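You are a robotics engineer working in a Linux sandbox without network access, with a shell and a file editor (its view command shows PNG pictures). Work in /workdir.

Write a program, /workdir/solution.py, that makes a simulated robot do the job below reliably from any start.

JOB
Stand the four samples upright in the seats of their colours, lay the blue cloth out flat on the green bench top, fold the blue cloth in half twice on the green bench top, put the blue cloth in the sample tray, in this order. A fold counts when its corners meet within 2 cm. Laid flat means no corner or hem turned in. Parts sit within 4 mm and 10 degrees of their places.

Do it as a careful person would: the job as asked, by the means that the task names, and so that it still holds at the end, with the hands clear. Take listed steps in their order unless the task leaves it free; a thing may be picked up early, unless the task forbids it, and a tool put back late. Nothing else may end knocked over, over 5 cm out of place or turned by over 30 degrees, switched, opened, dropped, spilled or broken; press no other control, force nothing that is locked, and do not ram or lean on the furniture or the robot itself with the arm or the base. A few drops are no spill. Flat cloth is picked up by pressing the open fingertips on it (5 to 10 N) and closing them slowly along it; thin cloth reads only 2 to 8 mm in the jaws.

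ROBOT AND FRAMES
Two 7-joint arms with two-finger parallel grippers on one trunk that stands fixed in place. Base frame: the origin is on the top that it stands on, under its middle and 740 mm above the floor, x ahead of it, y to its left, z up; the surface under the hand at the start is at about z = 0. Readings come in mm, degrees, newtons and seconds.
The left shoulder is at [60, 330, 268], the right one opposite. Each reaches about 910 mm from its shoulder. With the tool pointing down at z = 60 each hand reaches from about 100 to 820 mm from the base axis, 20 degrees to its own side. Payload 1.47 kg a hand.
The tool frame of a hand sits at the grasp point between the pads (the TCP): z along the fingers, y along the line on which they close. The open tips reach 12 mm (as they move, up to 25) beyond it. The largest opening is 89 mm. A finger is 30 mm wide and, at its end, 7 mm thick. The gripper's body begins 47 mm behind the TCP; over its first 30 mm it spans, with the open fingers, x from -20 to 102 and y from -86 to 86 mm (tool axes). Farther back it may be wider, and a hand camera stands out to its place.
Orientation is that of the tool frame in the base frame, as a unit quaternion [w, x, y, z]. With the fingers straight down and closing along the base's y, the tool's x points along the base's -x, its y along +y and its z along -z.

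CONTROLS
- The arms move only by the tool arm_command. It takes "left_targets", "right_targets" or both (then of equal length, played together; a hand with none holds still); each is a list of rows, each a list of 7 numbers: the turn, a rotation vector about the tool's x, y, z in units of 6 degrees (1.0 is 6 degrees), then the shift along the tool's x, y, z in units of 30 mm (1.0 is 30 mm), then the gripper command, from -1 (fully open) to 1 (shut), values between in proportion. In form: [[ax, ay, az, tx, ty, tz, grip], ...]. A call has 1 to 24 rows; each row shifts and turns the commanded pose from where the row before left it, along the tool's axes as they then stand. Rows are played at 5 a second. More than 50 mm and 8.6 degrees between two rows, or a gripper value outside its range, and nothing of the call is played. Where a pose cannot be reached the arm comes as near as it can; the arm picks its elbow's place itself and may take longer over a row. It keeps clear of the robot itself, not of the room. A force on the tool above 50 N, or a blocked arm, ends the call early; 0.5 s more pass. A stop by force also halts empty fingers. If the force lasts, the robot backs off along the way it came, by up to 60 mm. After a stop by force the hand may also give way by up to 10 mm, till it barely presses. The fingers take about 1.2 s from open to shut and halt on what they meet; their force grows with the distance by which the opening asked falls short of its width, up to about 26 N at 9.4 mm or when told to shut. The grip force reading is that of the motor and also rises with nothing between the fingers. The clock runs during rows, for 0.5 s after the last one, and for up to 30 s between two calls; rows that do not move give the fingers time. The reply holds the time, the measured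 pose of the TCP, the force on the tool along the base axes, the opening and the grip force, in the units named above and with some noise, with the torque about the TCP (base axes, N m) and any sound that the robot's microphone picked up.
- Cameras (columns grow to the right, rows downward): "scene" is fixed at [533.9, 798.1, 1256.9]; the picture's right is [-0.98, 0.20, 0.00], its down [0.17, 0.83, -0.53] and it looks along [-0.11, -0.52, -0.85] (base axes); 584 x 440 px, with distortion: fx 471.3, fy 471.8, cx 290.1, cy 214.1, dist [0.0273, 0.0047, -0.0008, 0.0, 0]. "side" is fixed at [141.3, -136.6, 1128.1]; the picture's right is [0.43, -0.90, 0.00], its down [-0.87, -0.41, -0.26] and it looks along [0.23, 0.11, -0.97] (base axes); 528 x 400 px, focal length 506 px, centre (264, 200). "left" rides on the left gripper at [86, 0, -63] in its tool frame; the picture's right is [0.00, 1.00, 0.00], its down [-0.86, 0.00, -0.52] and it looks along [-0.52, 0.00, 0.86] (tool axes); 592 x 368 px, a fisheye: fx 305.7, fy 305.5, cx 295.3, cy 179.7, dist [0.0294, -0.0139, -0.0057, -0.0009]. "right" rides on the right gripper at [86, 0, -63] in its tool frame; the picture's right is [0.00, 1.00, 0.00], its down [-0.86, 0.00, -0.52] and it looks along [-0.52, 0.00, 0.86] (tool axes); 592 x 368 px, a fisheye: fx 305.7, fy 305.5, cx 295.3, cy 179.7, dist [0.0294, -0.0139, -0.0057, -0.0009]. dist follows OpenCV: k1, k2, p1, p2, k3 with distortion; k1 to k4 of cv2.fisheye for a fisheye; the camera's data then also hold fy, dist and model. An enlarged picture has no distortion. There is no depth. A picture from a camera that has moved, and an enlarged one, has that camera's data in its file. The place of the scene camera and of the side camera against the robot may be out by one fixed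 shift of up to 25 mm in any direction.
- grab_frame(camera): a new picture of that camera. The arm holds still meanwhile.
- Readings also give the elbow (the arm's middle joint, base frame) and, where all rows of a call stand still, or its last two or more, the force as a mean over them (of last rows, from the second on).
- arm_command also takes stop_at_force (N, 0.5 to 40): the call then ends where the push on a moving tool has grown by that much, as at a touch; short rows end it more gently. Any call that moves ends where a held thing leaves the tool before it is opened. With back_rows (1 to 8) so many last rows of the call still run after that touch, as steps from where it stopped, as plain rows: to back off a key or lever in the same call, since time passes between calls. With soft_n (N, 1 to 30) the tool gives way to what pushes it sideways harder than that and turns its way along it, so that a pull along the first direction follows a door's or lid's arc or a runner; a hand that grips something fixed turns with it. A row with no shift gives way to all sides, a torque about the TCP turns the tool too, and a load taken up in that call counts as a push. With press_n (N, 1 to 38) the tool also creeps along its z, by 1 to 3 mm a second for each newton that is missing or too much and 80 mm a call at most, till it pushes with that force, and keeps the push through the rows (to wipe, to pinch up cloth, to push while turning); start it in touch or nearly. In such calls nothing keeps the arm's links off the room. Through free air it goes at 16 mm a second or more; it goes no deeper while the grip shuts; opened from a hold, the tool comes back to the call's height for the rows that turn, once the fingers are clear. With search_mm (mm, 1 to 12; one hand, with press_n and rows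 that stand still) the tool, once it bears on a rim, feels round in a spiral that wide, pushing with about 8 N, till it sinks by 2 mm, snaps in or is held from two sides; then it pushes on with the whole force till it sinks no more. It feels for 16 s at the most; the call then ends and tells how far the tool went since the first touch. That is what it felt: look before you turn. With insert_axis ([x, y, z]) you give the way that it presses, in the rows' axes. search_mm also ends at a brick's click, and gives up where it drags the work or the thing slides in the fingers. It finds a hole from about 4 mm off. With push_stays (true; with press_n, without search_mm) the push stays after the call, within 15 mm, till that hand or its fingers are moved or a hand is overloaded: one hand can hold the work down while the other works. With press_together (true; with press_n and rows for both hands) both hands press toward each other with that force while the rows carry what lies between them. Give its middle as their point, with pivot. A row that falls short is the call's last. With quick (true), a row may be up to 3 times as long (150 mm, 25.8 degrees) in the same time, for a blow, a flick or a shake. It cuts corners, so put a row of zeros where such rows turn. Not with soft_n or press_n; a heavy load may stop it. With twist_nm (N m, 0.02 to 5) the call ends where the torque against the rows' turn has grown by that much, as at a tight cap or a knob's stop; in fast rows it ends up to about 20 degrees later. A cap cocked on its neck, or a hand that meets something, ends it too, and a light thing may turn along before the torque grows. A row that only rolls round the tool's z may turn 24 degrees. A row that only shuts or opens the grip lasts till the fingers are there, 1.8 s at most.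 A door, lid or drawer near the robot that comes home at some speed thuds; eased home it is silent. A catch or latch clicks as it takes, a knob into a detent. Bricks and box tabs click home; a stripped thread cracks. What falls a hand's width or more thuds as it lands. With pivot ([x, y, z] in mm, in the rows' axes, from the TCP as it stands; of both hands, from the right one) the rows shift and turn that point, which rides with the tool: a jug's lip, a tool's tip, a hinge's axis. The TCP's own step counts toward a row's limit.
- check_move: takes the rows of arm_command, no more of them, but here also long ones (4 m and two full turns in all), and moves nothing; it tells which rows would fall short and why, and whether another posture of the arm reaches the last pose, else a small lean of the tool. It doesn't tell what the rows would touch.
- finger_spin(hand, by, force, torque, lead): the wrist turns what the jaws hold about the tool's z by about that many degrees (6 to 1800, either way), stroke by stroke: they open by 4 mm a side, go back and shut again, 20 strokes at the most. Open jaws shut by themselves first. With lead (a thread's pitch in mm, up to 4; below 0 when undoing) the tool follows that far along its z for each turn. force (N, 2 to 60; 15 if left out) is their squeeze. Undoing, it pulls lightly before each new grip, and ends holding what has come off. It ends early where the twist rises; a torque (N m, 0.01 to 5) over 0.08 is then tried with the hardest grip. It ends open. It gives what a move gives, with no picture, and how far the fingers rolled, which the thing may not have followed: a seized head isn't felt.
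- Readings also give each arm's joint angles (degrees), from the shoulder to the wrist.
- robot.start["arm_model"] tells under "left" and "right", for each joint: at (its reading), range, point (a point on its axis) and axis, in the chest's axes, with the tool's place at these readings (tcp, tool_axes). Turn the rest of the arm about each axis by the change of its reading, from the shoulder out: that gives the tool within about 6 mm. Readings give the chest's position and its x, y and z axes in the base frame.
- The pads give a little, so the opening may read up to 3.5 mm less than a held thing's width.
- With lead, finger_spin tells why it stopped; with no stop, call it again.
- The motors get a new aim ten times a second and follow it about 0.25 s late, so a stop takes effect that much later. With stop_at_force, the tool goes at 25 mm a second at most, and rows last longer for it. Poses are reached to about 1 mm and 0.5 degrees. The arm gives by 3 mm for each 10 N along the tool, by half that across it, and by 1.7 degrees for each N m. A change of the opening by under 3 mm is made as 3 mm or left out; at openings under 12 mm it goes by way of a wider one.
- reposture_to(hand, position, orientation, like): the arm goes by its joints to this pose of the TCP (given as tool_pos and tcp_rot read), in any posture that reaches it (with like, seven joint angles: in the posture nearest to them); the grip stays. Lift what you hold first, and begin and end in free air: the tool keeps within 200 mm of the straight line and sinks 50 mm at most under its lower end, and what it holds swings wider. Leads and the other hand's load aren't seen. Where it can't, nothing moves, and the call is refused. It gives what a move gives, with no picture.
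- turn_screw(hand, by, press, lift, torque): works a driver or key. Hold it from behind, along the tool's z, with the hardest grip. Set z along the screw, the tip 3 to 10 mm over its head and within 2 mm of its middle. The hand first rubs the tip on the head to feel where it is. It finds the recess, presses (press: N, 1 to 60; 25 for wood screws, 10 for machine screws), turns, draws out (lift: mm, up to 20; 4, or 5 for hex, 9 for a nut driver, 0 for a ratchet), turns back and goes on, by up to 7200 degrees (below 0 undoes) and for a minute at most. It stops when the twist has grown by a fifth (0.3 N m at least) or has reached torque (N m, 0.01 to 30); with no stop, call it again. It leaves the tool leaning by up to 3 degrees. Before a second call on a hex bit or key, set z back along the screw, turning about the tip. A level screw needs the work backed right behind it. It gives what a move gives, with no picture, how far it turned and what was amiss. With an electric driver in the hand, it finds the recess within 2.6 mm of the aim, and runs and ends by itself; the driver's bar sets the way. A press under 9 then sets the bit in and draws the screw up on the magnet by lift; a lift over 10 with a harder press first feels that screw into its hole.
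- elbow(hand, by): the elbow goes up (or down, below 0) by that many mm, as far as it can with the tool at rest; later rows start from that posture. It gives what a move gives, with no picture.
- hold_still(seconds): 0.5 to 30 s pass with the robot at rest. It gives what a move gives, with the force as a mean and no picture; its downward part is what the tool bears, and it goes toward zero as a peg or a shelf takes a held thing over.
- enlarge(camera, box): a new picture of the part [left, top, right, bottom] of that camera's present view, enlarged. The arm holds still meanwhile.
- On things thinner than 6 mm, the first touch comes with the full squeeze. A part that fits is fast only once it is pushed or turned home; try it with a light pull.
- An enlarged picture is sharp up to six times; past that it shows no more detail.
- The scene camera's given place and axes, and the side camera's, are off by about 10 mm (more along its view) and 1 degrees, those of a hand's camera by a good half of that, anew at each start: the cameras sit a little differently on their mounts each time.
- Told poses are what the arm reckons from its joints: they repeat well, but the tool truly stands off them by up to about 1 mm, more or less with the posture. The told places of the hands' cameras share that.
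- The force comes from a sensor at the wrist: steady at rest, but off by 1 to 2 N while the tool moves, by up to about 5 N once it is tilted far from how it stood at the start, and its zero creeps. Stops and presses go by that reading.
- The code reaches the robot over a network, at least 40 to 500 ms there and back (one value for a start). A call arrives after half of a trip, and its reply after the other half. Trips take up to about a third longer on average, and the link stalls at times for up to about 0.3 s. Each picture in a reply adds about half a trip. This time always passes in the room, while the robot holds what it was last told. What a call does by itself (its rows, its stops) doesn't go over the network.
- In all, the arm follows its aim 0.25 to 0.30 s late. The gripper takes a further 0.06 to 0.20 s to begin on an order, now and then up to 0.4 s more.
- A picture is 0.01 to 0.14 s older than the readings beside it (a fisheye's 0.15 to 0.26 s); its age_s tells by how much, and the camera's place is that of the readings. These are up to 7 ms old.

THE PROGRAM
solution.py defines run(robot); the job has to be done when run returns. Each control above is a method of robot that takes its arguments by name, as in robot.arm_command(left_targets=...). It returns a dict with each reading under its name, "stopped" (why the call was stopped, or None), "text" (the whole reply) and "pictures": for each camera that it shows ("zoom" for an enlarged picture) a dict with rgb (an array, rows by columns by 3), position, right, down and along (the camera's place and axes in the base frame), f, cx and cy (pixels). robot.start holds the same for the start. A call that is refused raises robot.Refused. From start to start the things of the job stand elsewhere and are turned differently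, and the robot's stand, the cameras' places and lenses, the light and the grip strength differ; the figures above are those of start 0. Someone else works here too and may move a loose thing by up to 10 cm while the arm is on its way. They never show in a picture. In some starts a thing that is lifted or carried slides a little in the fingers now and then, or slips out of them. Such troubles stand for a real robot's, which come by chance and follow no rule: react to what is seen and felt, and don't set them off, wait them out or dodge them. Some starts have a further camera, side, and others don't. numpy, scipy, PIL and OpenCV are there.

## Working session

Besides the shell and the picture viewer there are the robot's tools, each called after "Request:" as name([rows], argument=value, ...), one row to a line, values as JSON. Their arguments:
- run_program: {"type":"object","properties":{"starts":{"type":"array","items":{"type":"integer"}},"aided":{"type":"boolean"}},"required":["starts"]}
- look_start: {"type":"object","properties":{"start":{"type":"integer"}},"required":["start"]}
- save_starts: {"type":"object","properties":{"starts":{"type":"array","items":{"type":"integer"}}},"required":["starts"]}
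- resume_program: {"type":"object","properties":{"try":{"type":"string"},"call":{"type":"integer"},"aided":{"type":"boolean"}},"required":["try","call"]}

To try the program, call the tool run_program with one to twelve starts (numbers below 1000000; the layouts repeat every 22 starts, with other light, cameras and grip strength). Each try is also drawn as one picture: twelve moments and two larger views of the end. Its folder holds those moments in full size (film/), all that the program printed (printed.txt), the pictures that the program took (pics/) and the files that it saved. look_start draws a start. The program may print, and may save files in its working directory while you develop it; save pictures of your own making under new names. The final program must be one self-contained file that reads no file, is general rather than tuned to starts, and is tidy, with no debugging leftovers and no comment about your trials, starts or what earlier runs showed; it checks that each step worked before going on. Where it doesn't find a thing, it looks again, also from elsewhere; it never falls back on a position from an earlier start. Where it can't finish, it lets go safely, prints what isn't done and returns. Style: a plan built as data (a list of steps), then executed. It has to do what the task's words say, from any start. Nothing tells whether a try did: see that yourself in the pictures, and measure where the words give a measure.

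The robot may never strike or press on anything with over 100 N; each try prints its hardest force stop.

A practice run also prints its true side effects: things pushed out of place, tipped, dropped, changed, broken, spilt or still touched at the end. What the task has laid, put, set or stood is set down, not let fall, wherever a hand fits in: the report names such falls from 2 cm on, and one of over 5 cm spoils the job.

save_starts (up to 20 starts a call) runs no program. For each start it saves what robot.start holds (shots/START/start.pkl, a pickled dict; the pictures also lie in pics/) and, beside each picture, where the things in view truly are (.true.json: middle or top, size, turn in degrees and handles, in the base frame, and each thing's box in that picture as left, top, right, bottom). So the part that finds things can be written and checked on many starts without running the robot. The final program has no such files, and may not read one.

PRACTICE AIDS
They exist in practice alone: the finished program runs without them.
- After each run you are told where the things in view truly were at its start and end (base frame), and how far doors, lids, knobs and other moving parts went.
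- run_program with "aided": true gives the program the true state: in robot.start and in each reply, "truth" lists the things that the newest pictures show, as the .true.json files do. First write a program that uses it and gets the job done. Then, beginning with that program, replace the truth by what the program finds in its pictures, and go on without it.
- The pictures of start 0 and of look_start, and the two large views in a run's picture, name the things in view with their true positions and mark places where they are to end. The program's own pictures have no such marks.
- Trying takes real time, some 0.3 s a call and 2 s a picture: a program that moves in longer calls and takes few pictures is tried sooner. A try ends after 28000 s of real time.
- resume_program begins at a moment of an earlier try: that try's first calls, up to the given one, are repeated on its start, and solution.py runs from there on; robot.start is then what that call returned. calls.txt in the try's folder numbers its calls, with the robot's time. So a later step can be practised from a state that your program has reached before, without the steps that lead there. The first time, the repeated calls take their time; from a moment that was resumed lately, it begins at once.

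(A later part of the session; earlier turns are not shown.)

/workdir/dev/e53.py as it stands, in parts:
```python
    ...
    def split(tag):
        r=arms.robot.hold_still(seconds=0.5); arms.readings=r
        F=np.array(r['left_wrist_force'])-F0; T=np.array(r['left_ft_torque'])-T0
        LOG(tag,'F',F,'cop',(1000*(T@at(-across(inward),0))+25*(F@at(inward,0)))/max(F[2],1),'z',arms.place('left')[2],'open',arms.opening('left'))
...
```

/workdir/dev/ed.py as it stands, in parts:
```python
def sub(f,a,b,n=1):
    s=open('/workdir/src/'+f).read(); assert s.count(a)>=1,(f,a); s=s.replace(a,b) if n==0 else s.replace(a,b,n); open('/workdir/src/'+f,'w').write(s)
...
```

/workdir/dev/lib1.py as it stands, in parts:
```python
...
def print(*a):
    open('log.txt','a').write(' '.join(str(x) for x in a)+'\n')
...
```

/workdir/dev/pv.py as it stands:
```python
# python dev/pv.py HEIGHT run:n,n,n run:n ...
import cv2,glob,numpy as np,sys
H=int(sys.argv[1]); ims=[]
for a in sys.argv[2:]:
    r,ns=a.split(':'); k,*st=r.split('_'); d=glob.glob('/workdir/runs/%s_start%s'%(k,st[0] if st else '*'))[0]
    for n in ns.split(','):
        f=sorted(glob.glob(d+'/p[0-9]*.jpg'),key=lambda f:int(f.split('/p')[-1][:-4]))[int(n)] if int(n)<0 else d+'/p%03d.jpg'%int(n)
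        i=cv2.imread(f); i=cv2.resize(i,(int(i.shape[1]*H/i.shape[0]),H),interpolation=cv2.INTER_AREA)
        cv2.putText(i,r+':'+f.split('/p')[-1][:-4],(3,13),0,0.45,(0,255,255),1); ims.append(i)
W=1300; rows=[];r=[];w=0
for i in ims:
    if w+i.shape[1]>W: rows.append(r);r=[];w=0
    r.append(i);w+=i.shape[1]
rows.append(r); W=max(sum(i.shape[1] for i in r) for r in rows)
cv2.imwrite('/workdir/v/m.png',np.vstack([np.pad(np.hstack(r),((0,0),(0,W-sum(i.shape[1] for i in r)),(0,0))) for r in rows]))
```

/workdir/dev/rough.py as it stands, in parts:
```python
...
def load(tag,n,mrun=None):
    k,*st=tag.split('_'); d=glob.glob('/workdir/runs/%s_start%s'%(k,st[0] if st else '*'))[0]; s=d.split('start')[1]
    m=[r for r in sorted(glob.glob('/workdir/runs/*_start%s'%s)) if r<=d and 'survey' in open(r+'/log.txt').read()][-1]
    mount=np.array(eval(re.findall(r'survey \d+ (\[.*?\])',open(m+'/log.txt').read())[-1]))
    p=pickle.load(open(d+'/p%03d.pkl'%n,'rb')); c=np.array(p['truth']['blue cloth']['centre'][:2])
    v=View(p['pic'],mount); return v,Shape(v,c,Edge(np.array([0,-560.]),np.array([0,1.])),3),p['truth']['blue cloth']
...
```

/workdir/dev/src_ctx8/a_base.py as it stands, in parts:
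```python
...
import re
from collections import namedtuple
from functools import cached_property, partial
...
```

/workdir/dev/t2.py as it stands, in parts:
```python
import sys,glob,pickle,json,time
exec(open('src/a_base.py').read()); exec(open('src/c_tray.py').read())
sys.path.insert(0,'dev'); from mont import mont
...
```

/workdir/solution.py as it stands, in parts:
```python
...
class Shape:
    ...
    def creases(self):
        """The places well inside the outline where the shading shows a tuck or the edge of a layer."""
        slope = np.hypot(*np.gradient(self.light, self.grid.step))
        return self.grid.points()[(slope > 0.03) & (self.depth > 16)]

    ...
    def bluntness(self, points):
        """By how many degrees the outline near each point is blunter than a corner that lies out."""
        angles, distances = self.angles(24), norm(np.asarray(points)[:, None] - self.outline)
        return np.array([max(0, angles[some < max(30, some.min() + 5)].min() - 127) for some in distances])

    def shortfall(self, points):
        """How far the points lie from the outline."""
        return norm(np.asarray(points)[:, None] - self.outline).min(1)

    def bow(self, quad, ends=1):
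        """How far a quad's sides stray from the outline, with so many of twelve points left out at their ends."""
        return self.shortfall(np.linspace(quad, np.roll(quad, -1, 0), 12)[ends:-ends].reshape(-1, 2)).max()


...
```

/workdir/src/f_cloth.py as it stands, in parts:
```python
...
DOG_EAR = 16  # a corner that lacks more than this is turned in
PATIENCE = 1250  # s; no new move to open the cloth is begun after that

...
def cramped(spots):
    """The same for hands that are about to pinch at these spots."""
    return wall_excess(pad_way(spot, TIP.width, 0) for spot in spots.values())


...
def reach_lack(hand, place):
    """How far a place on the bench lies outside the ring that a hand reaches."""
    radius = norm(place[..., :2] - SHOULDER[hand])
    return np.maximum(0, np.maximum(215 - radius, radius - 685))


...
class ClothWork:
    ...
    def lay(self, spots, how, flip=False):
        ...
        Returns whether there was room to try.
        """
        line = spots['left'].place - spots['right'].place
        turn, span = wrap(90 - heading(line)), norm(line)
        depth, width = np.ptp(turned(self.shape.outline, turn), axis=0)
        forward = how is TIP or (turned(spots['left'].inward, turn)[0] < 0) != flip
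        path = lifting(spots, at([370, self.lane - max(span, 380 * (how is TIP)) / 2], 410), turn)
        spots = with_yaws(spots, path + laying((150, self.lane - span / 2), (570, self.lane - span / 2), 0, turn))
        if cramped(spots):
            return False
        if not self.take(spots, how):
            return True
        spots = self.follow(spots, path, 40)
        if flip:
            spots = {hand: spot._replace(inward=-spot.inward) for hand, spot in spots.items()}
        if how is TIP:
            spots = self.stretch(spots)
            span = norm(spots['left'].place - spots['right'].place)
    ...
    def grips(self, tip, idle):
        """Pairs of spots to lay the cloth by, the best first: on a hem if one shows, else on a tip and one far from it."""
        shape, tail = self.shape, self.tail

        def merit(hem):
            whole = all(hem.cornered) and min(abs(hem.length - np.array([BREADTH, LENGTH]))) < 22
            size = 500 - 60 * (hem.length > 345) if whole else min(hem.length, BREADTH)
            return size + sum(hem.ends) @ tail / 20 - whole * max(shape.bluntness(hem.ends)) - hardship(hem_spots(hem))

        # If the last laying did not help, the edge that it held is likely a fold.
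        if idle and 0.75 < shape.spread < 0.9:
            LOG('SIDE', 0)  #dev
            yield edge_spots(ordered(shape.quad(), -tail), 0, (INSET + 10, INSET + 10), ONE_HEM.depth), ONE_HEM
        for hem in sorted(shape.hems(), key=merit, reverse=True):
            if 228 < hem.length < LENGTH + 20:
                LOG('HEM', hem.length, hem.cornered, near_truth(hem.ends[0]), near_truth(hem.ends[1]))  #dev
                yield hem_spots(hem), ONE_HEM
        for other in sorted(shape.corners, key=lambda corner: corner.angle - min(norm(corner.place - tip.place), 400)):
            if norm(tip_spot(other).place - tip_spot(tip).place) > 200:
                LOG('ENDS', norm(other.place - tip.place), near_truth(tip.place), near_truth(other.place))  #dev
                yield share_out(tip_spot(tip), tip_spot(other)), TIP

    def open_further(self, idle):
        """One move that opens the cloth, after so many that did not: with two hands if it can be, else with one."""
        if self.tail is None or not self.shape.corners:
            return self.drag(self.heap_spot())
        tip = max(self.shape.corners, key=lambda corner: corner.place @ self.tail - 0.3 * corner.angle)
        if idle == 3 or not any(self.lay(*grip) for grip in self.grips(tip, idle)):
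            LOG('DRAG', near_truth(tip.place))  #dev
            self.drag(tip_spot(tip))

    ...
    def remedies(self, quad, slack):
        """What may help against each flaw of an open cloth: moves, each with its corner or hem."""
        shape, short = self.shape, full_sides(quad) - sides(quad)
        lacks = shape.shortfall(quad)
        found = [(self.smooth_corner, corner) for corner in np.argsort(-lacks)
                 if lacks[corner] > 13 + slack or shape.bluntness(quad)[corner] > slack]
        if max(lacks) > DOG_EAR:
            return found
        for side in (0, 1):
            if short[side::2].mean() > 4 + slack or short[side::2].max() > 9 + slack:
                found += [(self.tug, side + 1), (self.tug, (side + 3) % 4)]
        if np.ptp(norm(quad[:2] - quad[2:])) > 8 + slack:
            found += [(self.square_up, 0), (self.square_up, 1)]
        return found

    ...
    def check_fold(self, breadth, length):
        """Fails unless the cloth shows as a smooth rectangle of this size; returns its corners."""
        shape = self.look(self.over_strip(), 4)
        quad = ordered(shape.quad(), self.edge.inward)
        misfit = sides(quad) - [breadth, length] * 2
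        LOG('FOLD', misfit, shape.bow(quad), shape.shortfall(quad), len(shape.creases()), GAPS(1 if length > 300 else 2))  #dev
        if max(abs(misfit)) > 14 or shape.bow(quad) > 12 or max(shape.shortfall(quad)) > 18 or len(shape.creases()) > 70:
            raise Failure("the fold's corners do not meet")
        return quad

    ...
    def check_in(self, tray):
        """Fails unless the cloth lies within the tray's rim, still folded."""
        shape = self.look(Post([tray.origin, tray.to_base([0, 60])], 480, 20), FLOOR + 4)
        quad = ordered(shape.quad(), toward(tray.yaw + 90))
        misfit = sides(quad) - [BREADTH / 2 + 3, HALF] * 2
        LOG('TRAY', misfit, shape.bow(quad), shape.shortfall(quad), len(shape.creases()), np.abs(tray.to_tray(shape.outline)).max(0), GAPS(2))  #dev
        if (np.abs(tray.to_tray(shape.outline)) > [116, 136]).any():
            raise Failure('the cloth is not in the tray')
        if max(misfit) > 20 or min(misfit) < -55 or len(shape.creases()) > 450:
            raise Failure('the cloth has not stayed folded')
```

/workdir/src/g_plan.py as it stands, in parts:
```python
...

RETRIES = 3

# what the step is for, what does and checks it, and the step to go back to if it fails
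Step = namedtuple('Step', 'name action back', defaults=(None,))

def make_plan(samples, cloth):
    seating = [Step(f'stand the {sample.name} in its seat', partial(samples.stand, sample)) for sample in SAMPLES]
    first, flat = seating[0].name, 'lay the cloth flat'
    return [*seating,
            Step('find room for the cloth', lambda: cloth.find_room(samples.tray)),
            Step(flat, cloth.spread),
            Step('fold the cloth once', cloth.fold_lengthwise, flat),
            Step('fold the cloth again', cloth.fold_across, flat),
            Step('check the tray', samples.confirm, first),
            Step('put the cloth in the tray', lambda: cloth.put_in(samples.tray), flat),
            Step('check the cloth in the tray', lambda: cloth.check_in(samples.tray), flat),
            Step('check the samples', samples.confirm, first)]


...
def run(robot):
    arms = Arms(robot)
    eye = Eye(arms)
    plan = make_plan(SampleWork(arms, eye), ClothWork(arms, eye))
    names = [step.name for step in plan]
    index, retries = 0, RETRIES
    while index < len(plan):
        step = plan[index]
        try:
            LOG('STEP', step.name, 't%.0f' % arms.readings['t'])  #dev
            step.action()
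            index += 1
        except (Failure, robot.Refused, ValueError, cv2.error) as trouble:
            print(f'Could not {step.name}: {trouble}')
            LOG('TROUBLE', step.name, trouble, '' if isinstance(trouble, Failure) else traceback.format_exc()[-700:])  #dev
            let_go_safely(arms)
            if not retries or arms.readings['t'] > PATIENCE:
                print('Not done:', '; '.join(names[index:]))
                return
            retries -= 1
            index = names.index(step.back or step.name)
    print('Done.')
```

```bash
cd /workdir; sed -n '/^#69/,/^#100/p' runs/132_start99/log.txt | head -24 | cut -c1-170; sed -n '/^#41/,/^#75/p' runs/132_start100/log.txt | head -24 | cut -c1-170; ls runs/132_start99/p0[6-9]*.jpg runs/132_start100/p0[2-5]*.jpg | tr '\n' ' '; python - <<'E'
import json
for t in json.load(open('/workdir/shots/0/pics/000_side.true.json')) if False else []: print(t)
E
grep -h "left the tool" -B1 -A1 runs/12[27]_*/log.txt | grep -E "gripped|FAILED|left the tool" | grep -B1 -A1 -E "^#[0-9]{2,3}   STOPPED" | grep -E "gripped|FAILED" | cut -c1-90
```

```text
#69 gripped t145 ([306,508,49],[0,0,0],15.2)
#70   STOPPED stopped in row 4 (left hand): the held thing left the tool; the commanded pose is now the measured one
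#71 FAILED t149 ([224,590,97],[0,0,0],0.00)
#77 outline [269,475] 9 0.55
#80 ends (0.03,0.78)
#87 sample ferrule [305,506] 0.87
#87 sample runner [216,495] 0.91
#87 sample end cap [309,413] 0.61
#87 survey 21 [-0.68,0.45,-0.09,-1.38,1.49,-7.0] ([267,434],185) {ferrule:[305,506] runner:[216,495] end cap:[309,413]} {ferrule:189 runner:189 end cap:189}
#87 grip ferrule (80,0,0) 2.7
#90 seat ferrule [0.35,-0.45] 0.90
#93 hover ferrule [-0.05,0.27] 0.96
#97 gripped t203 ([305,506,48],[0,0,0],15.2)
#98   STOPPED stopped in row 4 (left hand): the held thing left the tool; the commanded pose is now the measured one
#99 FAILED t208 ([224,590,97],[0,0,0],0.00)
#105 outline [270,475] 9 0.54
#108 ends (0.03,0.78)
#115 sample ferrule [325,499] 0.73
#115 sample runner [216,494] 0.91
#115 sample end cap [309,413] 0.62
#115 survey 21 [-0.71,0.49,-0.12,-1.67,1.25,-7.4] ([267,434],185) {ferrule:[324,499] runner:[216,494] end cap:[309,412]} {ferrule:189 runner:189 end cap:189}
#115 grip ferrule (80,0,0) 2.8
#118 seat ferrule [-0.20,-0.30] 0.90
#121 hover ferrule [5.4,2.3] 0.39
#41 sample handle [189,546] 0.38
#41 sample ferrule [240,628] 0.90
#41 sample runner [160,668] 0.94
#41 sample end cap [189,548] 0.77
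#41 survey 21 [-0.40,-0.24,-0.13,2.0,3.4,4.1] ([166,589],150) {ferrule:[240,627] runner:[160,668] end cap:[189,548]} {handle:150 ferrule:150 runner:150 end cap:150}
#44   cover handle 654 0.00
#44   cover ferrule 56 0.00
#44   cover runner 1418 0.00
#44   cover end cap 1320 0.00
#44 LOST? False None
#47 outline [177,615] 150 0.60
#50 ends (0.81,0.07)
#57 sample handle [189,546] 0.38
#57 sample ferrule [240,627] 0.90
#57 sample runner [160,667] 0.94
#57 sample end cap [189,547] 0.78
#57 survey 21 [-0.29,-0.26,-0.25,2.3,4.0,4.3] ([167,589],150) {ferrule:[240,627] runner:[160,668] end cap:[189,548]} {handle:150 ferrule:150 runner:150 end cap:150}
#60   cover handle 644 0.00
#60   cover ferrule 60 0.00
#60   cover runner 1394 0.00
#60   cover end cap 1332 0.00
#60 LOST? False None
#60 RELAX left (-28.5,-104,-38.1,174,-60.0,68.6,28.7)
#62 RELAXED (-59.6,-23.7,-0.30,115,-0.20,88.7,0.00) None
runs/132_start100/p020.jpg runs/132_start100/p031.jpg runs/132_start100/p034.jpg runs/132_start100/p037.jpg runs/132_start100/p041.jpg runs/132_start100/p044.jpg runs/132_start100/p047.jpg runs/132_start100/p050.jpg runs/132_start100/p053.jpg runs/132_start100/p057.jpg runs/132_start99/p060.jpg runs/132_start99/p063.jpg runs/132_start99/p066.jpg runs/132_start99/p077.jpg runs/132_start99/p080.jpg runs/132_start99/p083.jpg runs/132_start99/p087.jpg runs/132_start99/p090.jpg runs/132_start99/p093.jpg #79 gripped t166 ([367,546,40],[0,0,0],18.0)
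#81 FAILED t171 ([209,421,88],[0,0,0],0.00)
#109 gripped t232 ([228,442,35],[0,0,0],17.7)
#111 FAILED t237 ([190,406,87],[0,0,0],0.00)
#24 gripped t55 ([406,400,54],[0,0,0],26.5)
#26 FAILED t60 ([217,264,101],[0,0,0],0.00)
#107 gripped t226 ([322,429,39],[0,0,0],18.1)
#109 FAILED t230 ([369,342,88],[0,0,0],0.40)
```

```bash
cd /workdir; python - <<'E'
import re,glob,numpy as np
rows=[]
for f in sorted(glob.glob('runs/1[0-2][0-9]_*/log.txt'))+sorted(glob.glob('runs/9[0-9]_*/log.txt')):
    last=None;seen=set()
    for l in open(f):
        if ' look ' in l and '(((' in l: last=eval(l.split(' ',3)[3])
        m=re.match(r'#(\d+) quad \[(.*?)\] \[(.*?)\] \[(.*?)\] \S+ \S+ \S+ \((.*)\)',l)
        if m and last and '@' in m[5] and m[1] not in seen:
            seen.add(m[1]); sf=eval(m[3]); bl=eval(m[4]); nt=[x.split('@') for x in m[5].split(',')]
            for s,b,(i,d) in zip(sf,bl,nt):
                rows.append((s,b,int(d),last[0][int(i)][2]))
R=np.array(rows); print(len(R))
for lo,hi in((0,9),(9,13),(13,16),(16,22)):
  for b0,b1 in((-1,0),(0,5),(5,11),(11,20),(20,99)):
    r=R[(R[:,0]>=lo)&(R[:,0]<hi)&(R[:,1]>b0)&(R[:,1]<=b1)]
    if len(r): print((lo,hi),(b0,b1),len(r),'dist',np.percentile(r[:,2],[50,80,95,100]).round(),'z',np.percentile(r[:,3],[50,90]).round())
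E
grep -h TRAY runs/127_*/log.txt; python dev/pv.py 200 132_92:256,266,278,294,304,316,328,345 132_94:254,276,420,470
```

```text
1708
(0, 9) (-1, 0) 1140 dist [ 4.  8. 14. 32.] z [ 2. 13.]
(0, 9) (0, 5) 14 dist [12. 15. 17. 19.] z [18. 19.]
(0, 9) (5, 11) 4 dist [12. 14. 15. 15.] z [17. 21.]
(0, 9) (11, 20) 3 dist [12. 13. 14. 14.] z [20. 20.]
(9, 13) (-1, 0) 61 dist [12. 19. 24. 32.] z [ 3. 16.]
(9, 13) (0, 5) 20 dist [19. 19. 22. 22.] z [ 1. 20.]
(9, 13) (5, 11) 43 dist [17. 19. 20. 27.] z [14. 21.]
(9, 13) (11, 20) 26 dist [16. 21. 29. 31.] z [18. 21.]
(9, 13) (20, 99) 1 dist [13. 13. 13. 13.] z [17. 17.]
(13, 16) (-1, 0) 24 dist [24. 28. 32. 38.] z [ 1. 20.]
(13, 16) (0, 5) 20 dist [24. 27. 35. 37.] z [ 8. 22.]
(13, 16) (5, 11) 30 dist [24. 26. 28. 30.] z [20. 22.]
(13, 16) (11, 20) 23 dist [24. 25. 31. 31.] z [ 1. 16.]
(16, 22) (-1, 0) 18 dist [23. 33. 42. 62.] z [ 6. 18.]
(16, 22) (0, 5) 15 dist [33. 36. 38. 39.] z [ 6. 24.]
(16, 22) (5, 11) 34 dist [38. 40. 41. 43.] z [ 1. 19.]
(16, 22) (11, 20) 50 dist [30. 40. 42. 56.] z [ 1. 15.]
(16, 22) (20, 99) 5 dist [34. 39. 41. 41.] z [14. 22.]
#297 TRAY [-17.3,-14.3,-0.19,0.26] 7.9 [8.7,0.88,3.7,3.6] 157 [83.4,111] 
#269 TRAY [2.6,-2.4,-15.8,-7.5] 13.6 [3.4,8.4,16.8,3.8] 99 [101,102] 
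#923 TRAY [-19.6,-17.7,4.1,0.53] 23.8 [33.9,3.6,1.04,4.0] 136 [102,117] 
#278 TRAY [3.7,3.8,-8.0,-39.0] 5.9 [1.80,7.1,8.8,5.1] 39 [97.2,122] 
```

View /workdir/v/m.png

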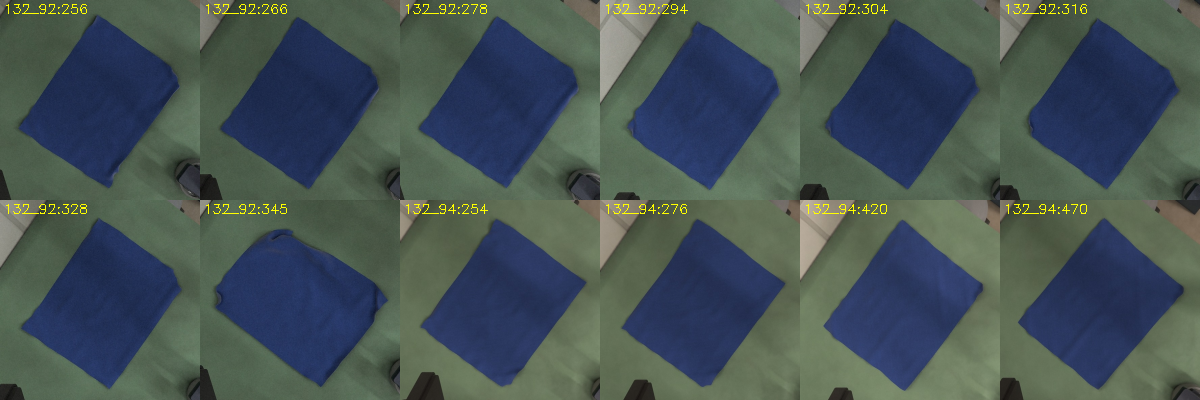

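```bash
cd /workdir; cp -r src dev/src_132; sed -n '/^#345 HEM/,+4p' runs/132_start92/log.txt | cut -c1-250; python - <<'E'
exec(open('dev/ed.py').read())
F='f_cloth.py'
sub(F,"len(shape.creases()) > 70","len(shape.creases()) > 200")
sub(F,"shape.bluntness(quad)[corner] > slack]","shape.bluntness(quad)[corner] > 2.5 * slack]")
sub(F,"""        if cramped(spots):
            return False""","""        if cramped(spots) or any(reach_lack(hand, spot.place) > 12 for hand, spot in spots.items()):
            return False""")
sub(F,"""        if self.tail is None or not self.shape.corners:
""","""        if self.tail is None and self.shape.spread > 0.75:
            self.tail = np.array([1.0, 0.0])
        if self.tail is None or not self.shape.corners:
""")
sub(F,"if idle and 0.75 < shape.spread < 0.9:","if idle and 0.75 < shape.spread < 0.93:")
sub(F,"""        if max(misfit) > 20 or min(misfit) < -55 or len(shape.creases()) > 450:""",
"""        if (max(misfit) > 20 or min(misfit) < -50 or shape.bow(quad) > 13 or max(shape.shortfall(quad)) > 18
                or len(shape.creases()) > 100):""")
sub(F,"PATIENCE = 1250","PATIENCE = 1400")
G='g_plan.py'
sub(G,"RETRIES = 3\n","RETRIES = 3  # for each step\n")
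sub(G,"""# what the step is for, what does and checks it, and the step to go back to if it fails
Step = namedtuple('Step', 'name action back', defaults=(None,))""","""# what the step is for, what does and checks it, the step to go back to if it fails, and the latest time for that
Step = namedtuple('Step', 'name action back latest', defaults=(None, PATIENCE))""")
sub(G,"cloth.check_in(samples.tray), flat)","cloth.check_in(samples.tray), flat, 0.6 * PATIENCE)")
sub(G,"index, retries = 0, RETRIES","index, failures = 0, Counter()")
sub(G,"""            if not retries or arms.readings['t'] > PATIENCE:""","""            failures[step.name] += 1
            if failures[step.name] > RETRIES or arms.readings['t'] > step.latest:""")
sub(G,"            retries -= 1\n","")
sub('a_base.py',"from collections import namedtuple","from collections import Counter, namedtuple")
E
sh build.sh final; grep -nE "LOG|ST\(|CS\(|CHECK|#dev|traceback|near_truth" solution.py; python - <<'E'
import ast,builtins,sys
src=open('/workdir/solution.py').read(); t=ast.parse(src)
defined={n.id for n in ast.walk(t) if isinstance(n,ast.Name) and isinstance(n.ctx,ast.Store)}|{n.name for n in ast.walk(t) if isinstance(n,(ast.FunctionDef,ast.ClassDef))}|{a.arg for n in ast.walk(t) if isinstance(n,ast.arguments) for a in n.args+n.kwonlyargs+[x for x in (n.vararg,n.kwarg) if x]}|{(a.asname or a.name) for n in ast.walk(t) if isinstance(n,(ast.Import,ast.ImportFrom)) for a in n.names}|{n.name for n in ast.walk(t) if isinstance(n,ast.ExceptHandler)}
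used={n.id for n in ast.walk(t) if isinstance(n,ast.Name) and isinstance(n.ctx,ast.Load)}
print('undefined',used-defined-set(dir(builtins)))
attrs={n.attr for n in ast.walk(t) if isinstance(n,ast.Attribute)}
print('unused',defined-used-attrs)
print(len(src.split('\n')), max(map(len,src.split('\n'))))
E
```

```text
#345 HEM 349 (False,True)  
#347   TEXT right hand out of reach, approached as far as the arm can: row 6 (row 6: joint 1 at its end (1 is at the shoulder); short by 23.0 mm and 5.0 degrees)
#348   TEXT right hand out of reach, approached as far as the arm can: row 1 (row 1: joint 1 at its end (1 is at the shoulder); short by 27.0 mm and 6.0 degrees)
#349   TEXT right hand out of reach, approached as far as the arm can: row 1 (row 1: joint 1 at its end (1 is at the shoulder); short by 18.0 mm and 4.0 degrees)
#350   TEXT right hand out of reach, approached as far as the arm can: row 1 (row 1: joint 1 at its end (1 is at the shoulder); short by 18.0 mm and 4.0 degrees)
undefined set()
unused {'_', '__init__'}
1615 128
```

```bash
cd /workdir; python - <<'E'
import pickle,numpy as np
d=pickle.load(open('runs/132_start92/p345.pkl','rb'))['state']; print(d['right_joint angles'], d['right_tool_pos'])
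s=pickle.load(open('shots/0/start.pkl','rb')); print([j['range'] for j in s['arm_model']['right']['joints']] if 'joints' in s['arm_model']['right'] else s['arm_model']['right'])
E
grep -E "ends|survey" runs/132_start99/log.txt | tail -3 | cut -c1-150; python dev/pv.py 368 132_99:-2,-3,-4 132_100:34,37,41; grep -c "joint 1" runs/12[27]*/log.txt runs/132*/log.txt | grep -v ":0"
```

```text
#369 survey 21 [-0.70,0.34,-0.09,-0.72,1.35,-7.0] ([267,434],185) {ferrule:[324,500] runner:[216,495] end cap:[309,413]} {ferrule:189 runner:189 end c
#381 ends (0.03,0.78)
#388 survey 21 [-0.76,0.52,-0.19,-1.67,1.07,-7.4] ([267,434],185) {ferrule:[324,500] runner:[216,494] end cap:[309,413]} {ferrule:189 runner:189 end c
runs/132_start92/log.txt:7Traceback (most recent call last):
  File "<stdin>", line 2, in <module>
KeyError: 'right_joint angles'
```

View /workdir/v/m.png

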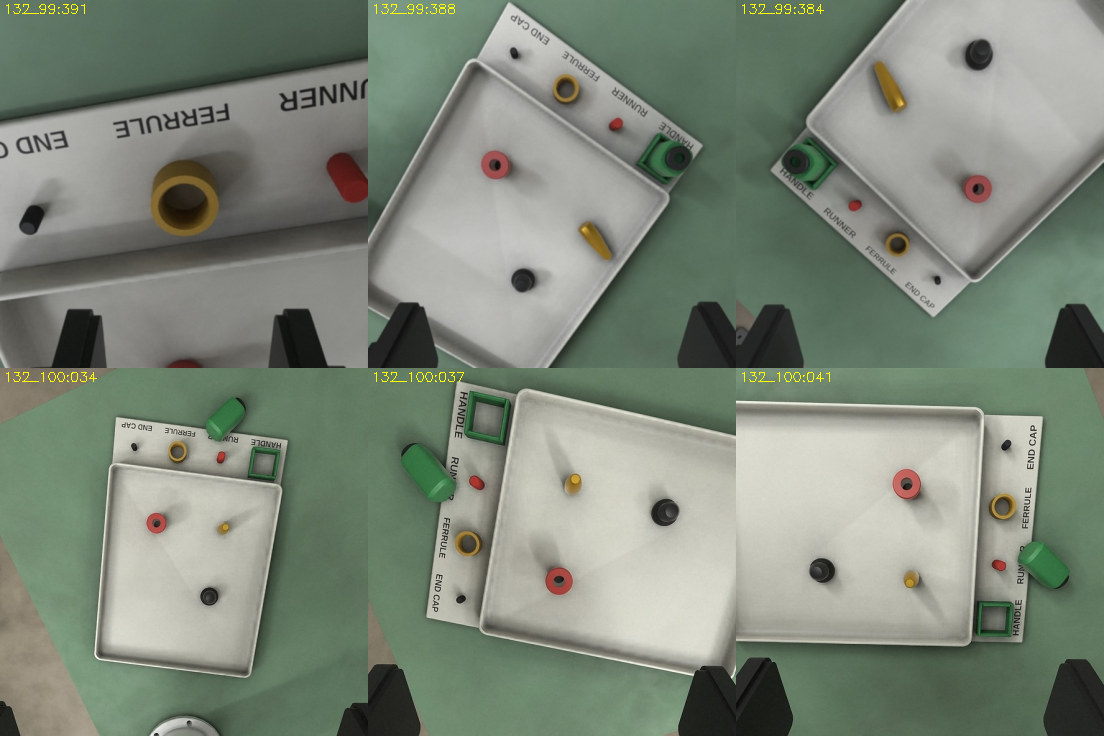

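```bash
cd /workdir; wc -l src/*.py solution.py; cat build.sh; cat src/g_plan.py
```

```text
   162 src/a_base.py
   189 src/b_arms.py
   142 src/c_tray.py
   301 src/d_samples.py
   158 src/e_shape.py
   652 src/f_cloth.py
    55 src/g_plan.py
    58 src/hook.py
  1614 solution.py
  3331 total
# sh build.sh [trial.py]  -> development solution.py ; sh build.sh final -> tidy solution.py
cd /workdir
if [ "$1" = final ]; then cat src/[a-g]_*.py | grep -v '#dev$' > solution.py
else cat src/[a-g]_*.py $1 src/hook.py > solution.py; fi
python -c "compile(open('solution.py').read(),'s','exec')"


# ---------------------------------------------------------------- the job

RETRIES = 3  # for each step

# what the step is for, what does and checks it, the step to go back to if it fails, and the latest time for that
Step = namedtuple('Step', 'name action back latest', defaults=(None, PATIENCE))


def make_plan(samples, cloth):
    seating = [Step(f'stand the {sample.name} in its seat', partial(samples.stand, sample)) for sample in SAMPLES]
    first, flat = seating[0].name, 'lay the cloth flat'
    return [*seating,
            Step('find room for the cloth', lambda: cloth.find_room(samples.tray)),
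            Step(flat, cloth.spread),
            Step('fold the cloth once', cloth.fold_lengthwise, flat),
            Step('fold the cloth again', cloth.fold_across, flat),
            Step('check the tray', samples.confirm, first),
            Step('put the cloth in the tray', lambda: cloth.put_in(samples.tray), flat),
            Step('check the cloth in the tray', lambda: cloth.check_in(samples.tray), flat, 0.6 * PATIENCE),
            Step('check the samples', samples.confirm, first)]


def let_go_safely(arms):
    """Sets down what the hands hold, and lifts them clear."""
    for hand in HANDS:
        if arms.asked[hand] == 0:
            arms.go(hand, Way(at(arms.place(hand), 30)), stop_at_force=4)
            arms.finish({hand: [Way(opening=arms.opening(hand) + 20)]}, rows=4)
        arms.go(hand, Way(at(arms.place(hand), max(arms.place(hand)[2], 150))))


def run(robot):
    arms = Arms(robot)
    eye = Eye(arms)
    plan = make_plan(SampleWork(arms, eye), ClothWork(arms, eye))
    names = [step.name for step in plan]
    index, failures = 0, Counter()
    while index < len(plan):
        step = plan[index]
        try:
            LOG('STEP', step.name, 't%.0f' % arms.readings['t'])  #dev
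            step.action()
            index += 1
        except (Failure, robot.Refused, ValueError, cv2.error) as trouble:
            print(f'Could not {step.name}: {trouble}')
            LOG('TROUBLE', step.name, trouble, '' if isinstance(trouble, Failure) else traceback.format_exc()[-700:])  #dev
            let_go_safely(arms)
            failures[step.name] += 1
            if failures[step.name] > RETRIES or arms.readings['t'] > step.latest:
                print('Not done:', '; '.join(names[index:]))
                return
            index = names.index(step.back or step.name)
    print('Done.')
```

```bash
cd /workdir; cat src/d_samples.py
```

```text
# the hand's turn against the sample, its pitch, and how far the sample is off the middle of the pads
Grip = namedtuple('Grip', 'turn pitch aside')


def clearance(obstacles, place, rotation, opening):
    """The least distance from the points to the fingers and the gripper's body."""
    points = (obstacles - place) @ rotation
    points[:, 1] = abs(points[:, 1])
    tip, half = tip_reach(opening), opening / 2
    boxes = [((-15, half, -47), (15, half + thick, tip - back)) for back, thick in ((0, 7), (6, 13), (18, 22))]
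    boxes.append(((-20, 0, -130), (102, 86, -47)))
    return min(norm(np.maximum(0, np.maximum(low - points, points - high))).min() for low, high in boxes)


def grip_pose(sample, place, yaw, grip):
    """The TCP's pose that has the sample's axis between the pads, with the tips at the grip's height."""
    rotation = pointing(yaw + grip.turn, grip.pitch)
    middle = at(place + grip.aside * toward(yaw + grip.turn), sample.grip_height + 12)
    return middle - rotation[:, 2] * (tip_reach(sample.width) - 12), rotation


def filled(view, share, sample, tray):
    """Whether a sample's colour shows beyond its seat in a slanting view, or in the middle of a wide seat."""
    place = tray.to_base(sample.place)
    grid = Grid(place, 70, 0.5)
    body, seat = (depth_inside(grid.fill(*silhouette(view, [outlines], place, tray.yaw, FLOOR)), grid.step)
                  for outlines in (sample.body, sample.seat))
    part = seat > 14 if seat.max() > 14 else (body > 1.5) & (seat < -2)
    cover = view.plan(grid, FLOOR, np.float32(share[sample.seat_colour]))[part]
    LOG('  cover', sample.name, len(cover), cover.sum() / max(1, len(cover)))  #dev
    return cover.sum() > 0.25 * len(cover)


class Eye:
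    """The left hand's camera."""

    def __init__(self, arms):
        self.arms = arms
        self.mount = np.zeros(6)
        self.lens = None

    def hover(self, spot, height, turn=0, pitch=20, nearest=300, other=None):
        """Brings the camera over a spot, or as near to it as is easy for the arm, and the other hand to its goal."""
        offset = spot - SHOULDER['left']
        spot = SHOULDER['left'] + unit(offset) * max(norm(offset), nearest)
        rotation = pointing(heading(offset) + 180 + turn, pitch)
        goals = {'left': Way(at(spot, height) - rotation @ CAMERA, rotation, WIDE)}
        self.arms.travel(goals | ({'right': other} if other else {}), 200, within=15)

    def look(self):
        self.lens = self.arms.picture('left')
        return View(self.lens, self.mount)

    def zoom(self, point, radius):
        """An enlarged view of what lies within the radius of a point."""
        rotation = self.arms.rotation('left')
        right, down, along = (rotation @ spin([0, -31.1, 0]) @ spin(90 * UP)).T
        now = dict(self.lens, position=self.arms.place('left') + rotation @ CAMERA, right=right, down=down, along=along)
        rim = View(now, self.mount).pixels(point + at(radius * toward(np.arange(0, 360, 30)), 0))
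        size = np.array(self.lens['rgb'].shape[1::-1])
        half = min(np.ptp(rim, axis=0).max(), size[1]) / 2
        middle = np.clip((rim.min(0) + rim.max(0)) / 2, half, size - half)
        return View(self.arms.picture('left', [int(v) for v in (*(middle - half), *(middle + half))]), self.mount)


class SampleWork:
    """Finds the tray and its samples, and stands each sample in its seat."""

    def __init__(self, arms, eye):
        self.arms, self.eye = arms, eye
        self.tray = None
        self.places = {}
        self.yaws = {}
        self.seated = set()

    def landmark(self, sample):
        """The colour and the bodies that are to be seen at a sample's seat."""
        if sample.name in self.seated:
            return sample.colour, [sample.body, sample.seat]
        return sample.seat_colour, [sample.seat]

    def locate_seat(self, view, share, sample, reach):
        tray = self.tray
        screen = tray.rim(2) if reach < 20 else None
        return locate(view, share, *self.landmark(sample), tray.to_base(sample.place), tray.yaw, reach, screen, tint=1)

    def locate_loose(self, view, share, sample, reach):
        return locate(view, share, sample.colour, [sample.body], self.places[sample.name], self.yaws[sample.name], reach)

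    def find_tray(self):
        """Looks for the tray from high up, and tells its ends apart by the seats."""
        for bearing, radius in ((45, 390), (75, 360), (15, 390), (45, 520)):
            self.eye.hover(SHOULDER['left'] + radius * toward(bearing), 690 if radius < 400 else 600, pitch=18)
            middle, yaw, contrast = tray_outline(self.eye.look())
            LOG('outline', middle, yaw, contrast)  #dev
            if contrast < 0.25:
                continue
            self.eye.hover(middle, 540)
            view = self.eye.zoom(at(middle, 15), 230)
            share = colours(view)
            trays = [Tray(middle - turned(TRAY_OUTLINE.mean(0), a), a) for a in (yaw, yaw + 180)]
            scores = [np.mean([locate(view, share, *self.landmark(s), tray.to_base(s.place), tray.yaw, 40)[1]
                               for s in SAMPLES]) for tray in trays]
            LOG('ends', scores)  #dev
            if max(scores) > 0.4:
                self.tray = trays[np.argmax(scores)]
                return view
        raise Failure('the sample tray was not found')

    def survey(self):
        """Measures the tray and the loose samples from three sides, and the camera's mount with them."""
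        pictures = [self.find_tray().picture]
        middle = self.tray.to_base([0, -80])
        for turn in (-85, 85):
            self.eye.hover(middle, 340, turn, nearest=220)
            pictures.append(self.eye.zoom(at(middle, 15), 165).picture)
        shares = [colours(View(picture)) for picture in pictures]
        loose = [s for s in SAMPLES if s.name not in self.seated]
        self.yaws = {s.name: self.tray.yaw for s in loose}
        self.places = {}
        for sample in loose:
            place, score = locate(View(pictures[0], self.eye.mount), shares[0], sample.colour, [sample.body],
                                  self.tray.to_base([0, -30]), self.tray.yaw, 210)
            LOG('sample', sample.name, place, score)  #dev
            if score > 0.5:
                self.places[sample.name] = place
        for reach in (40, 6):
            sightings = []
            for picture, share in zip(pictures, shares):
                sightings += self.sight(View(picture, self.eye.mount), share, reach)
            self.eye.mount, self.tray, self.places = adjust(sightings, self.eye.mount, self.tray, self.places)
            for sample in loose:
                if sample.period and sample.name in self.places:
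                    self.yaws[sample.name] = self.find_yaw(sample, pictures, shares)
        LOG('survey', len(sightings), self.eye.mount, self.tray, self.places, self.yaws)  #dev

    def sight(self, view, share, reach):
        """The lines of sight to the seats and to the loose samples that a view shows."""
        found = [(s.place, self.landmark(s)[1][0], *self.locate_seat(view, share, s, reach)) for s in SAMPLES]
        found += [(s.name, s.body, *self.locate_loose(view, share, s, reach)) for s in SAMPLES if s.name in self.places]
        return [(view.picture, key, mid_height(body), (at(place, mid_height(body)) - view.eye) @ view.axes)
                for key, body, place, score in found if score > 0.5]

    def find_yaw(self, sample, pictures, shares):
        yaws = self.tray.yaw + np.arange(0, sample.period, 10)
        fits = [sum(match_outline(View(picture, self.eye.mount), share['green'], share['green'], [sample.body],
                                  self.places[sample.name], yaw, 4, 1.2)[1]
                    for picture, share in zip(pictures, shares)) for yaw in yaws]
        yaw = heading(fits @ toward(yaws * 360 / sample.period)) * sample.period / 360
        return self.tray.yaw + wrap(yaw - self.tray.yaw, sample.period)

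    def obstacles(self, held):
        """Points on everything near the tray that the hand has to keep clear of."""
        rim = self.tray.rim(-1)
        points = [*np.linspace(rim, np.roll(rim, 1, 0), 50)]
        points += [ring + at(SHOULDER['left'], 0) for ring in lathe(*((z, 70) for z in range(20, 260, 30)))]
        for sample in SAMPLES:
            if sample is not held:
                seat = self.tray.to_base(sample.place)
                for body, place in ((sample.seat, seat), (sample.body, self.places.get(sample.name, seat))):
                    points += [ring @ spin(self.tray.yaw * UP).T + at(place, 0) for ring in body]
        return np.vstack(points)

    def choose_grip(self, sample):
        """The grip that leaves most room, both for taking the sample and for seating it."""
        obstacles = self.obstacles(sample)
        ends = ((self.places[sample.name], self.yaws[sample.name], sample.width + 24),
                (self.tray.to_base(sample.place), self.tray.yaw, sample.width + 8))

        def cost(grip):
            total = abs(grip.pitch) / 2 + 1.5 * abs(grip.aside)
            for place, yaw, opening in ends:
                pose = grip_pose(sample, place, yaw, grip)
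                cramped = max(0, 205 - norm(wrist('left', *pose)))
                turn = abs(twist('left', *pose))
                tight = max(0, 7 - clearance(obstacles, *pose, opening))
                total += 3 * cramped + tight ** 2 + turn / 30 + max(0, turn - 130)
            return total

        grips = product(range(0, 360, sample.period or 10), range(0, -31, -5), range(-8, 9, 4))
        best = min((Grip(*grip) for grip in grips), key=cost)
        LOG('grip', sample.name, best, cost(best))  #dev
        return best

    def view_seat(self, sample):
        view = self.eye.zoom(at(self.tray.to_base(sample.place), 25), 60)
        return view, colours(view)

    def holds(self, sample):
        return abs(self.arms.opening('left') - sample.width) < 5

    def take(self, sample, grip):
        """Grips a standing sample and lifts it: the pose at which it was gripped, or None."""
        arms, known = self.arms, self.places[sample.name]
        place, rotation = grip_pose(sample, known, self.yaws[sample.name], grip)
        arms.travel({'left': Way(place + 70 * UP, rotation, sample.width + 24)}, 110)
        view = self.eye.zoom(at(known, mid_height(sample.body)), 55)
        seen, score = self.locate_loose(view, colours(view), sample, 12)
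        LOG('hover', sample.name, (seen - known) @ rotation[:2, :2], score)  #dev
        if score < 0.5 or norm(seen - known) > 9:
            return None
        goal = Way(place + at(seen - known, 0), rotation)
        blocked = arms.go('left', Way(goal.place + 45 * UP, rotation)) or arms.go('left', goal, stop_at_force=6)
        if not blocked and arms.settle({'left': goal}, 0.7) < 3:
            arms.go('left', Way(opening=sample.width + 4), Way(opening=0), rows=4)
            ST(arms, 'gripped', 'left')  #dev
            if self.holds(sample):
                arms.shift('left', LIFT * UP, step=15)
                return goal
            arms.go('left', Way(opening=sample.width + 24), rows=4)
        arms.shift('left', 70 * UP)
        return None

    def lower(self, sample, goal, beyond):
        """Carries the held sample over a goal and lowers it till it bears: how high above the goal, or None."""
        arms = self.arms
        over = Way(goal.place + LIFT * UP, goal.rotation)
        if arms.go('left', *arms.arc('left', over, 0), step=25) or not self.holds(sample):
            return None
        arms.settle({'left': over}, 0.5)
        arms.go('left', Way(goal.place - beyond * UP, goal.rotation), step=3, stop_at_force=4)
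        ST(arms, 'lowered', 'left'); LOG('   off', arms.place('left') - goal.place)  #dev
        return arms.place('left')[2] - goal.place[2] if self.holds(sample) else None

    def insert(self, sample, goal):
        """Lowers the held sample into its seat, feeling for the way in if it meets the seat's top."""
        arms = self.arms
        height = self.lower(sample, goal, 1)
        if height is not None and height > 4:
            arms.go('left', Way(), rows=4, press_n=8, search_mm=4, insert_axis=(goal.rotation.T @ -UP).tolist())
            ST(arms, 'SEARCHED', 'left'); LOG('   off', arms.place('left') - goal.place, arms.readings['stopped'])  #dev
        return height is not None and arms.place('left')[2] <= goal.place[2] + 4

    def release(self):
        self.arms.finish({'left': [Way(opening=self.arms.opening('left') + 8), Way()]}, rows=3)
        self.arms.finish({'left': [Way(self.arms.place('left') + 70 * UP)]}, step=20)

    def try_to_seat(self, sample):
        """Looks at the seat, brings the sample there and looks again; what does not go in is put back."""
        arms, tray = self.arms, self.tray
        grip = self.choose_grip(sample)
        place, rotation = grip_pose(sample, tray.to_base(sample.place), tray.yaw, grip)
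        arms.travel({'left': Way(place + 70 * UP, rotation, sample.width + 24)}, 130)
        seen, score = self.locate_seat(*self.view_seat(sample), sample, 12)
        off = seen - tray.to_base(sample.place)
        LOG('seat', sample.name, off, score)  #dev
        if score < 0.4 or norm(off) > 7:
            return False
        origin = self.take(sample, grip)
        if origin is None:
            return False
        if not self.insert(sample, Way(place + at(off * (norm(off) < 2.5), 0), rotation)):
            ST(arms, 'FAILED', 'left')  #dev
            arms.finish({'left': [Way(at(arms.place('left'), place[2] + LIFT + 10))]}, step=15)
            if self.holds(sample):
                self.lower(sample, origin, 8)
            self.release()
            return False
        self.release()
        return filled(*self.view_seat(sample), sample, tray)

    def filled_seats(self):
        """Looks at the row of seats at a slant, past the fingers: the samples that stand where they should."""
        tray = self.tray
        middle = tray.to_base([0, -160])
        post = min((tray.to_base([0, y]) for y in (-360, 40)), key=lambda p: abs(norm(p - SHOULDER['left']) - 400))
        bearing = wrap(heading(middle - post) - heading(post - SHOULDER['left']))
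        turn = np.clip(bearing, -85, 85)
        self.eye.hover(post, 380, turn, pitch=20 + 25 * toward(bearing - turn)[0])
        view = self.eye.zoom(at(middle, 25), 130)
        share = colours(view)
        return {sample.name for sample in SAMPLES if filled(view, share, sample, tray)}

    def stand(self, sample):
        """Stands a sample in its seat; after a try that failed, everything is measured anew."""
        for attempt in range(5):
            if sample.name in self.seated:
                return
            if attempt or sample.name not in self.places:
                self.survey()
            seat = self.tray.to_base(sample.place)
            if norm(self.places.get(sample.name, seat) - seat) > 20:
                done = self.try_to_seat(sample)
            else:
                done = sample.name in self.filled_seats()
                LOG('LOST?', done, TRUE({'end cap': 'black end cap', 'runner': 'red runner', 'ferrule': 'brass ferrule', 'handle': 'green handle'}[sample.name]))  #dev
            if done:
                self.seated.add(sample.name)
                self.places.pop(sample.name, None)
                return
        raise Failure(f'the {sample.name} is not in its seat')

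    def confirm(self):
        """Fails unless every seat is filled; the tray is measured anew if it is not where it was."""
        if len(self.filled_seats()) < len(SAMPLES):
            self.survey()
            self.seated = self.filled_seats()
        if len(self.seated) < len(SAMPLES):
            raise Failure('a sample has left its seat')
```

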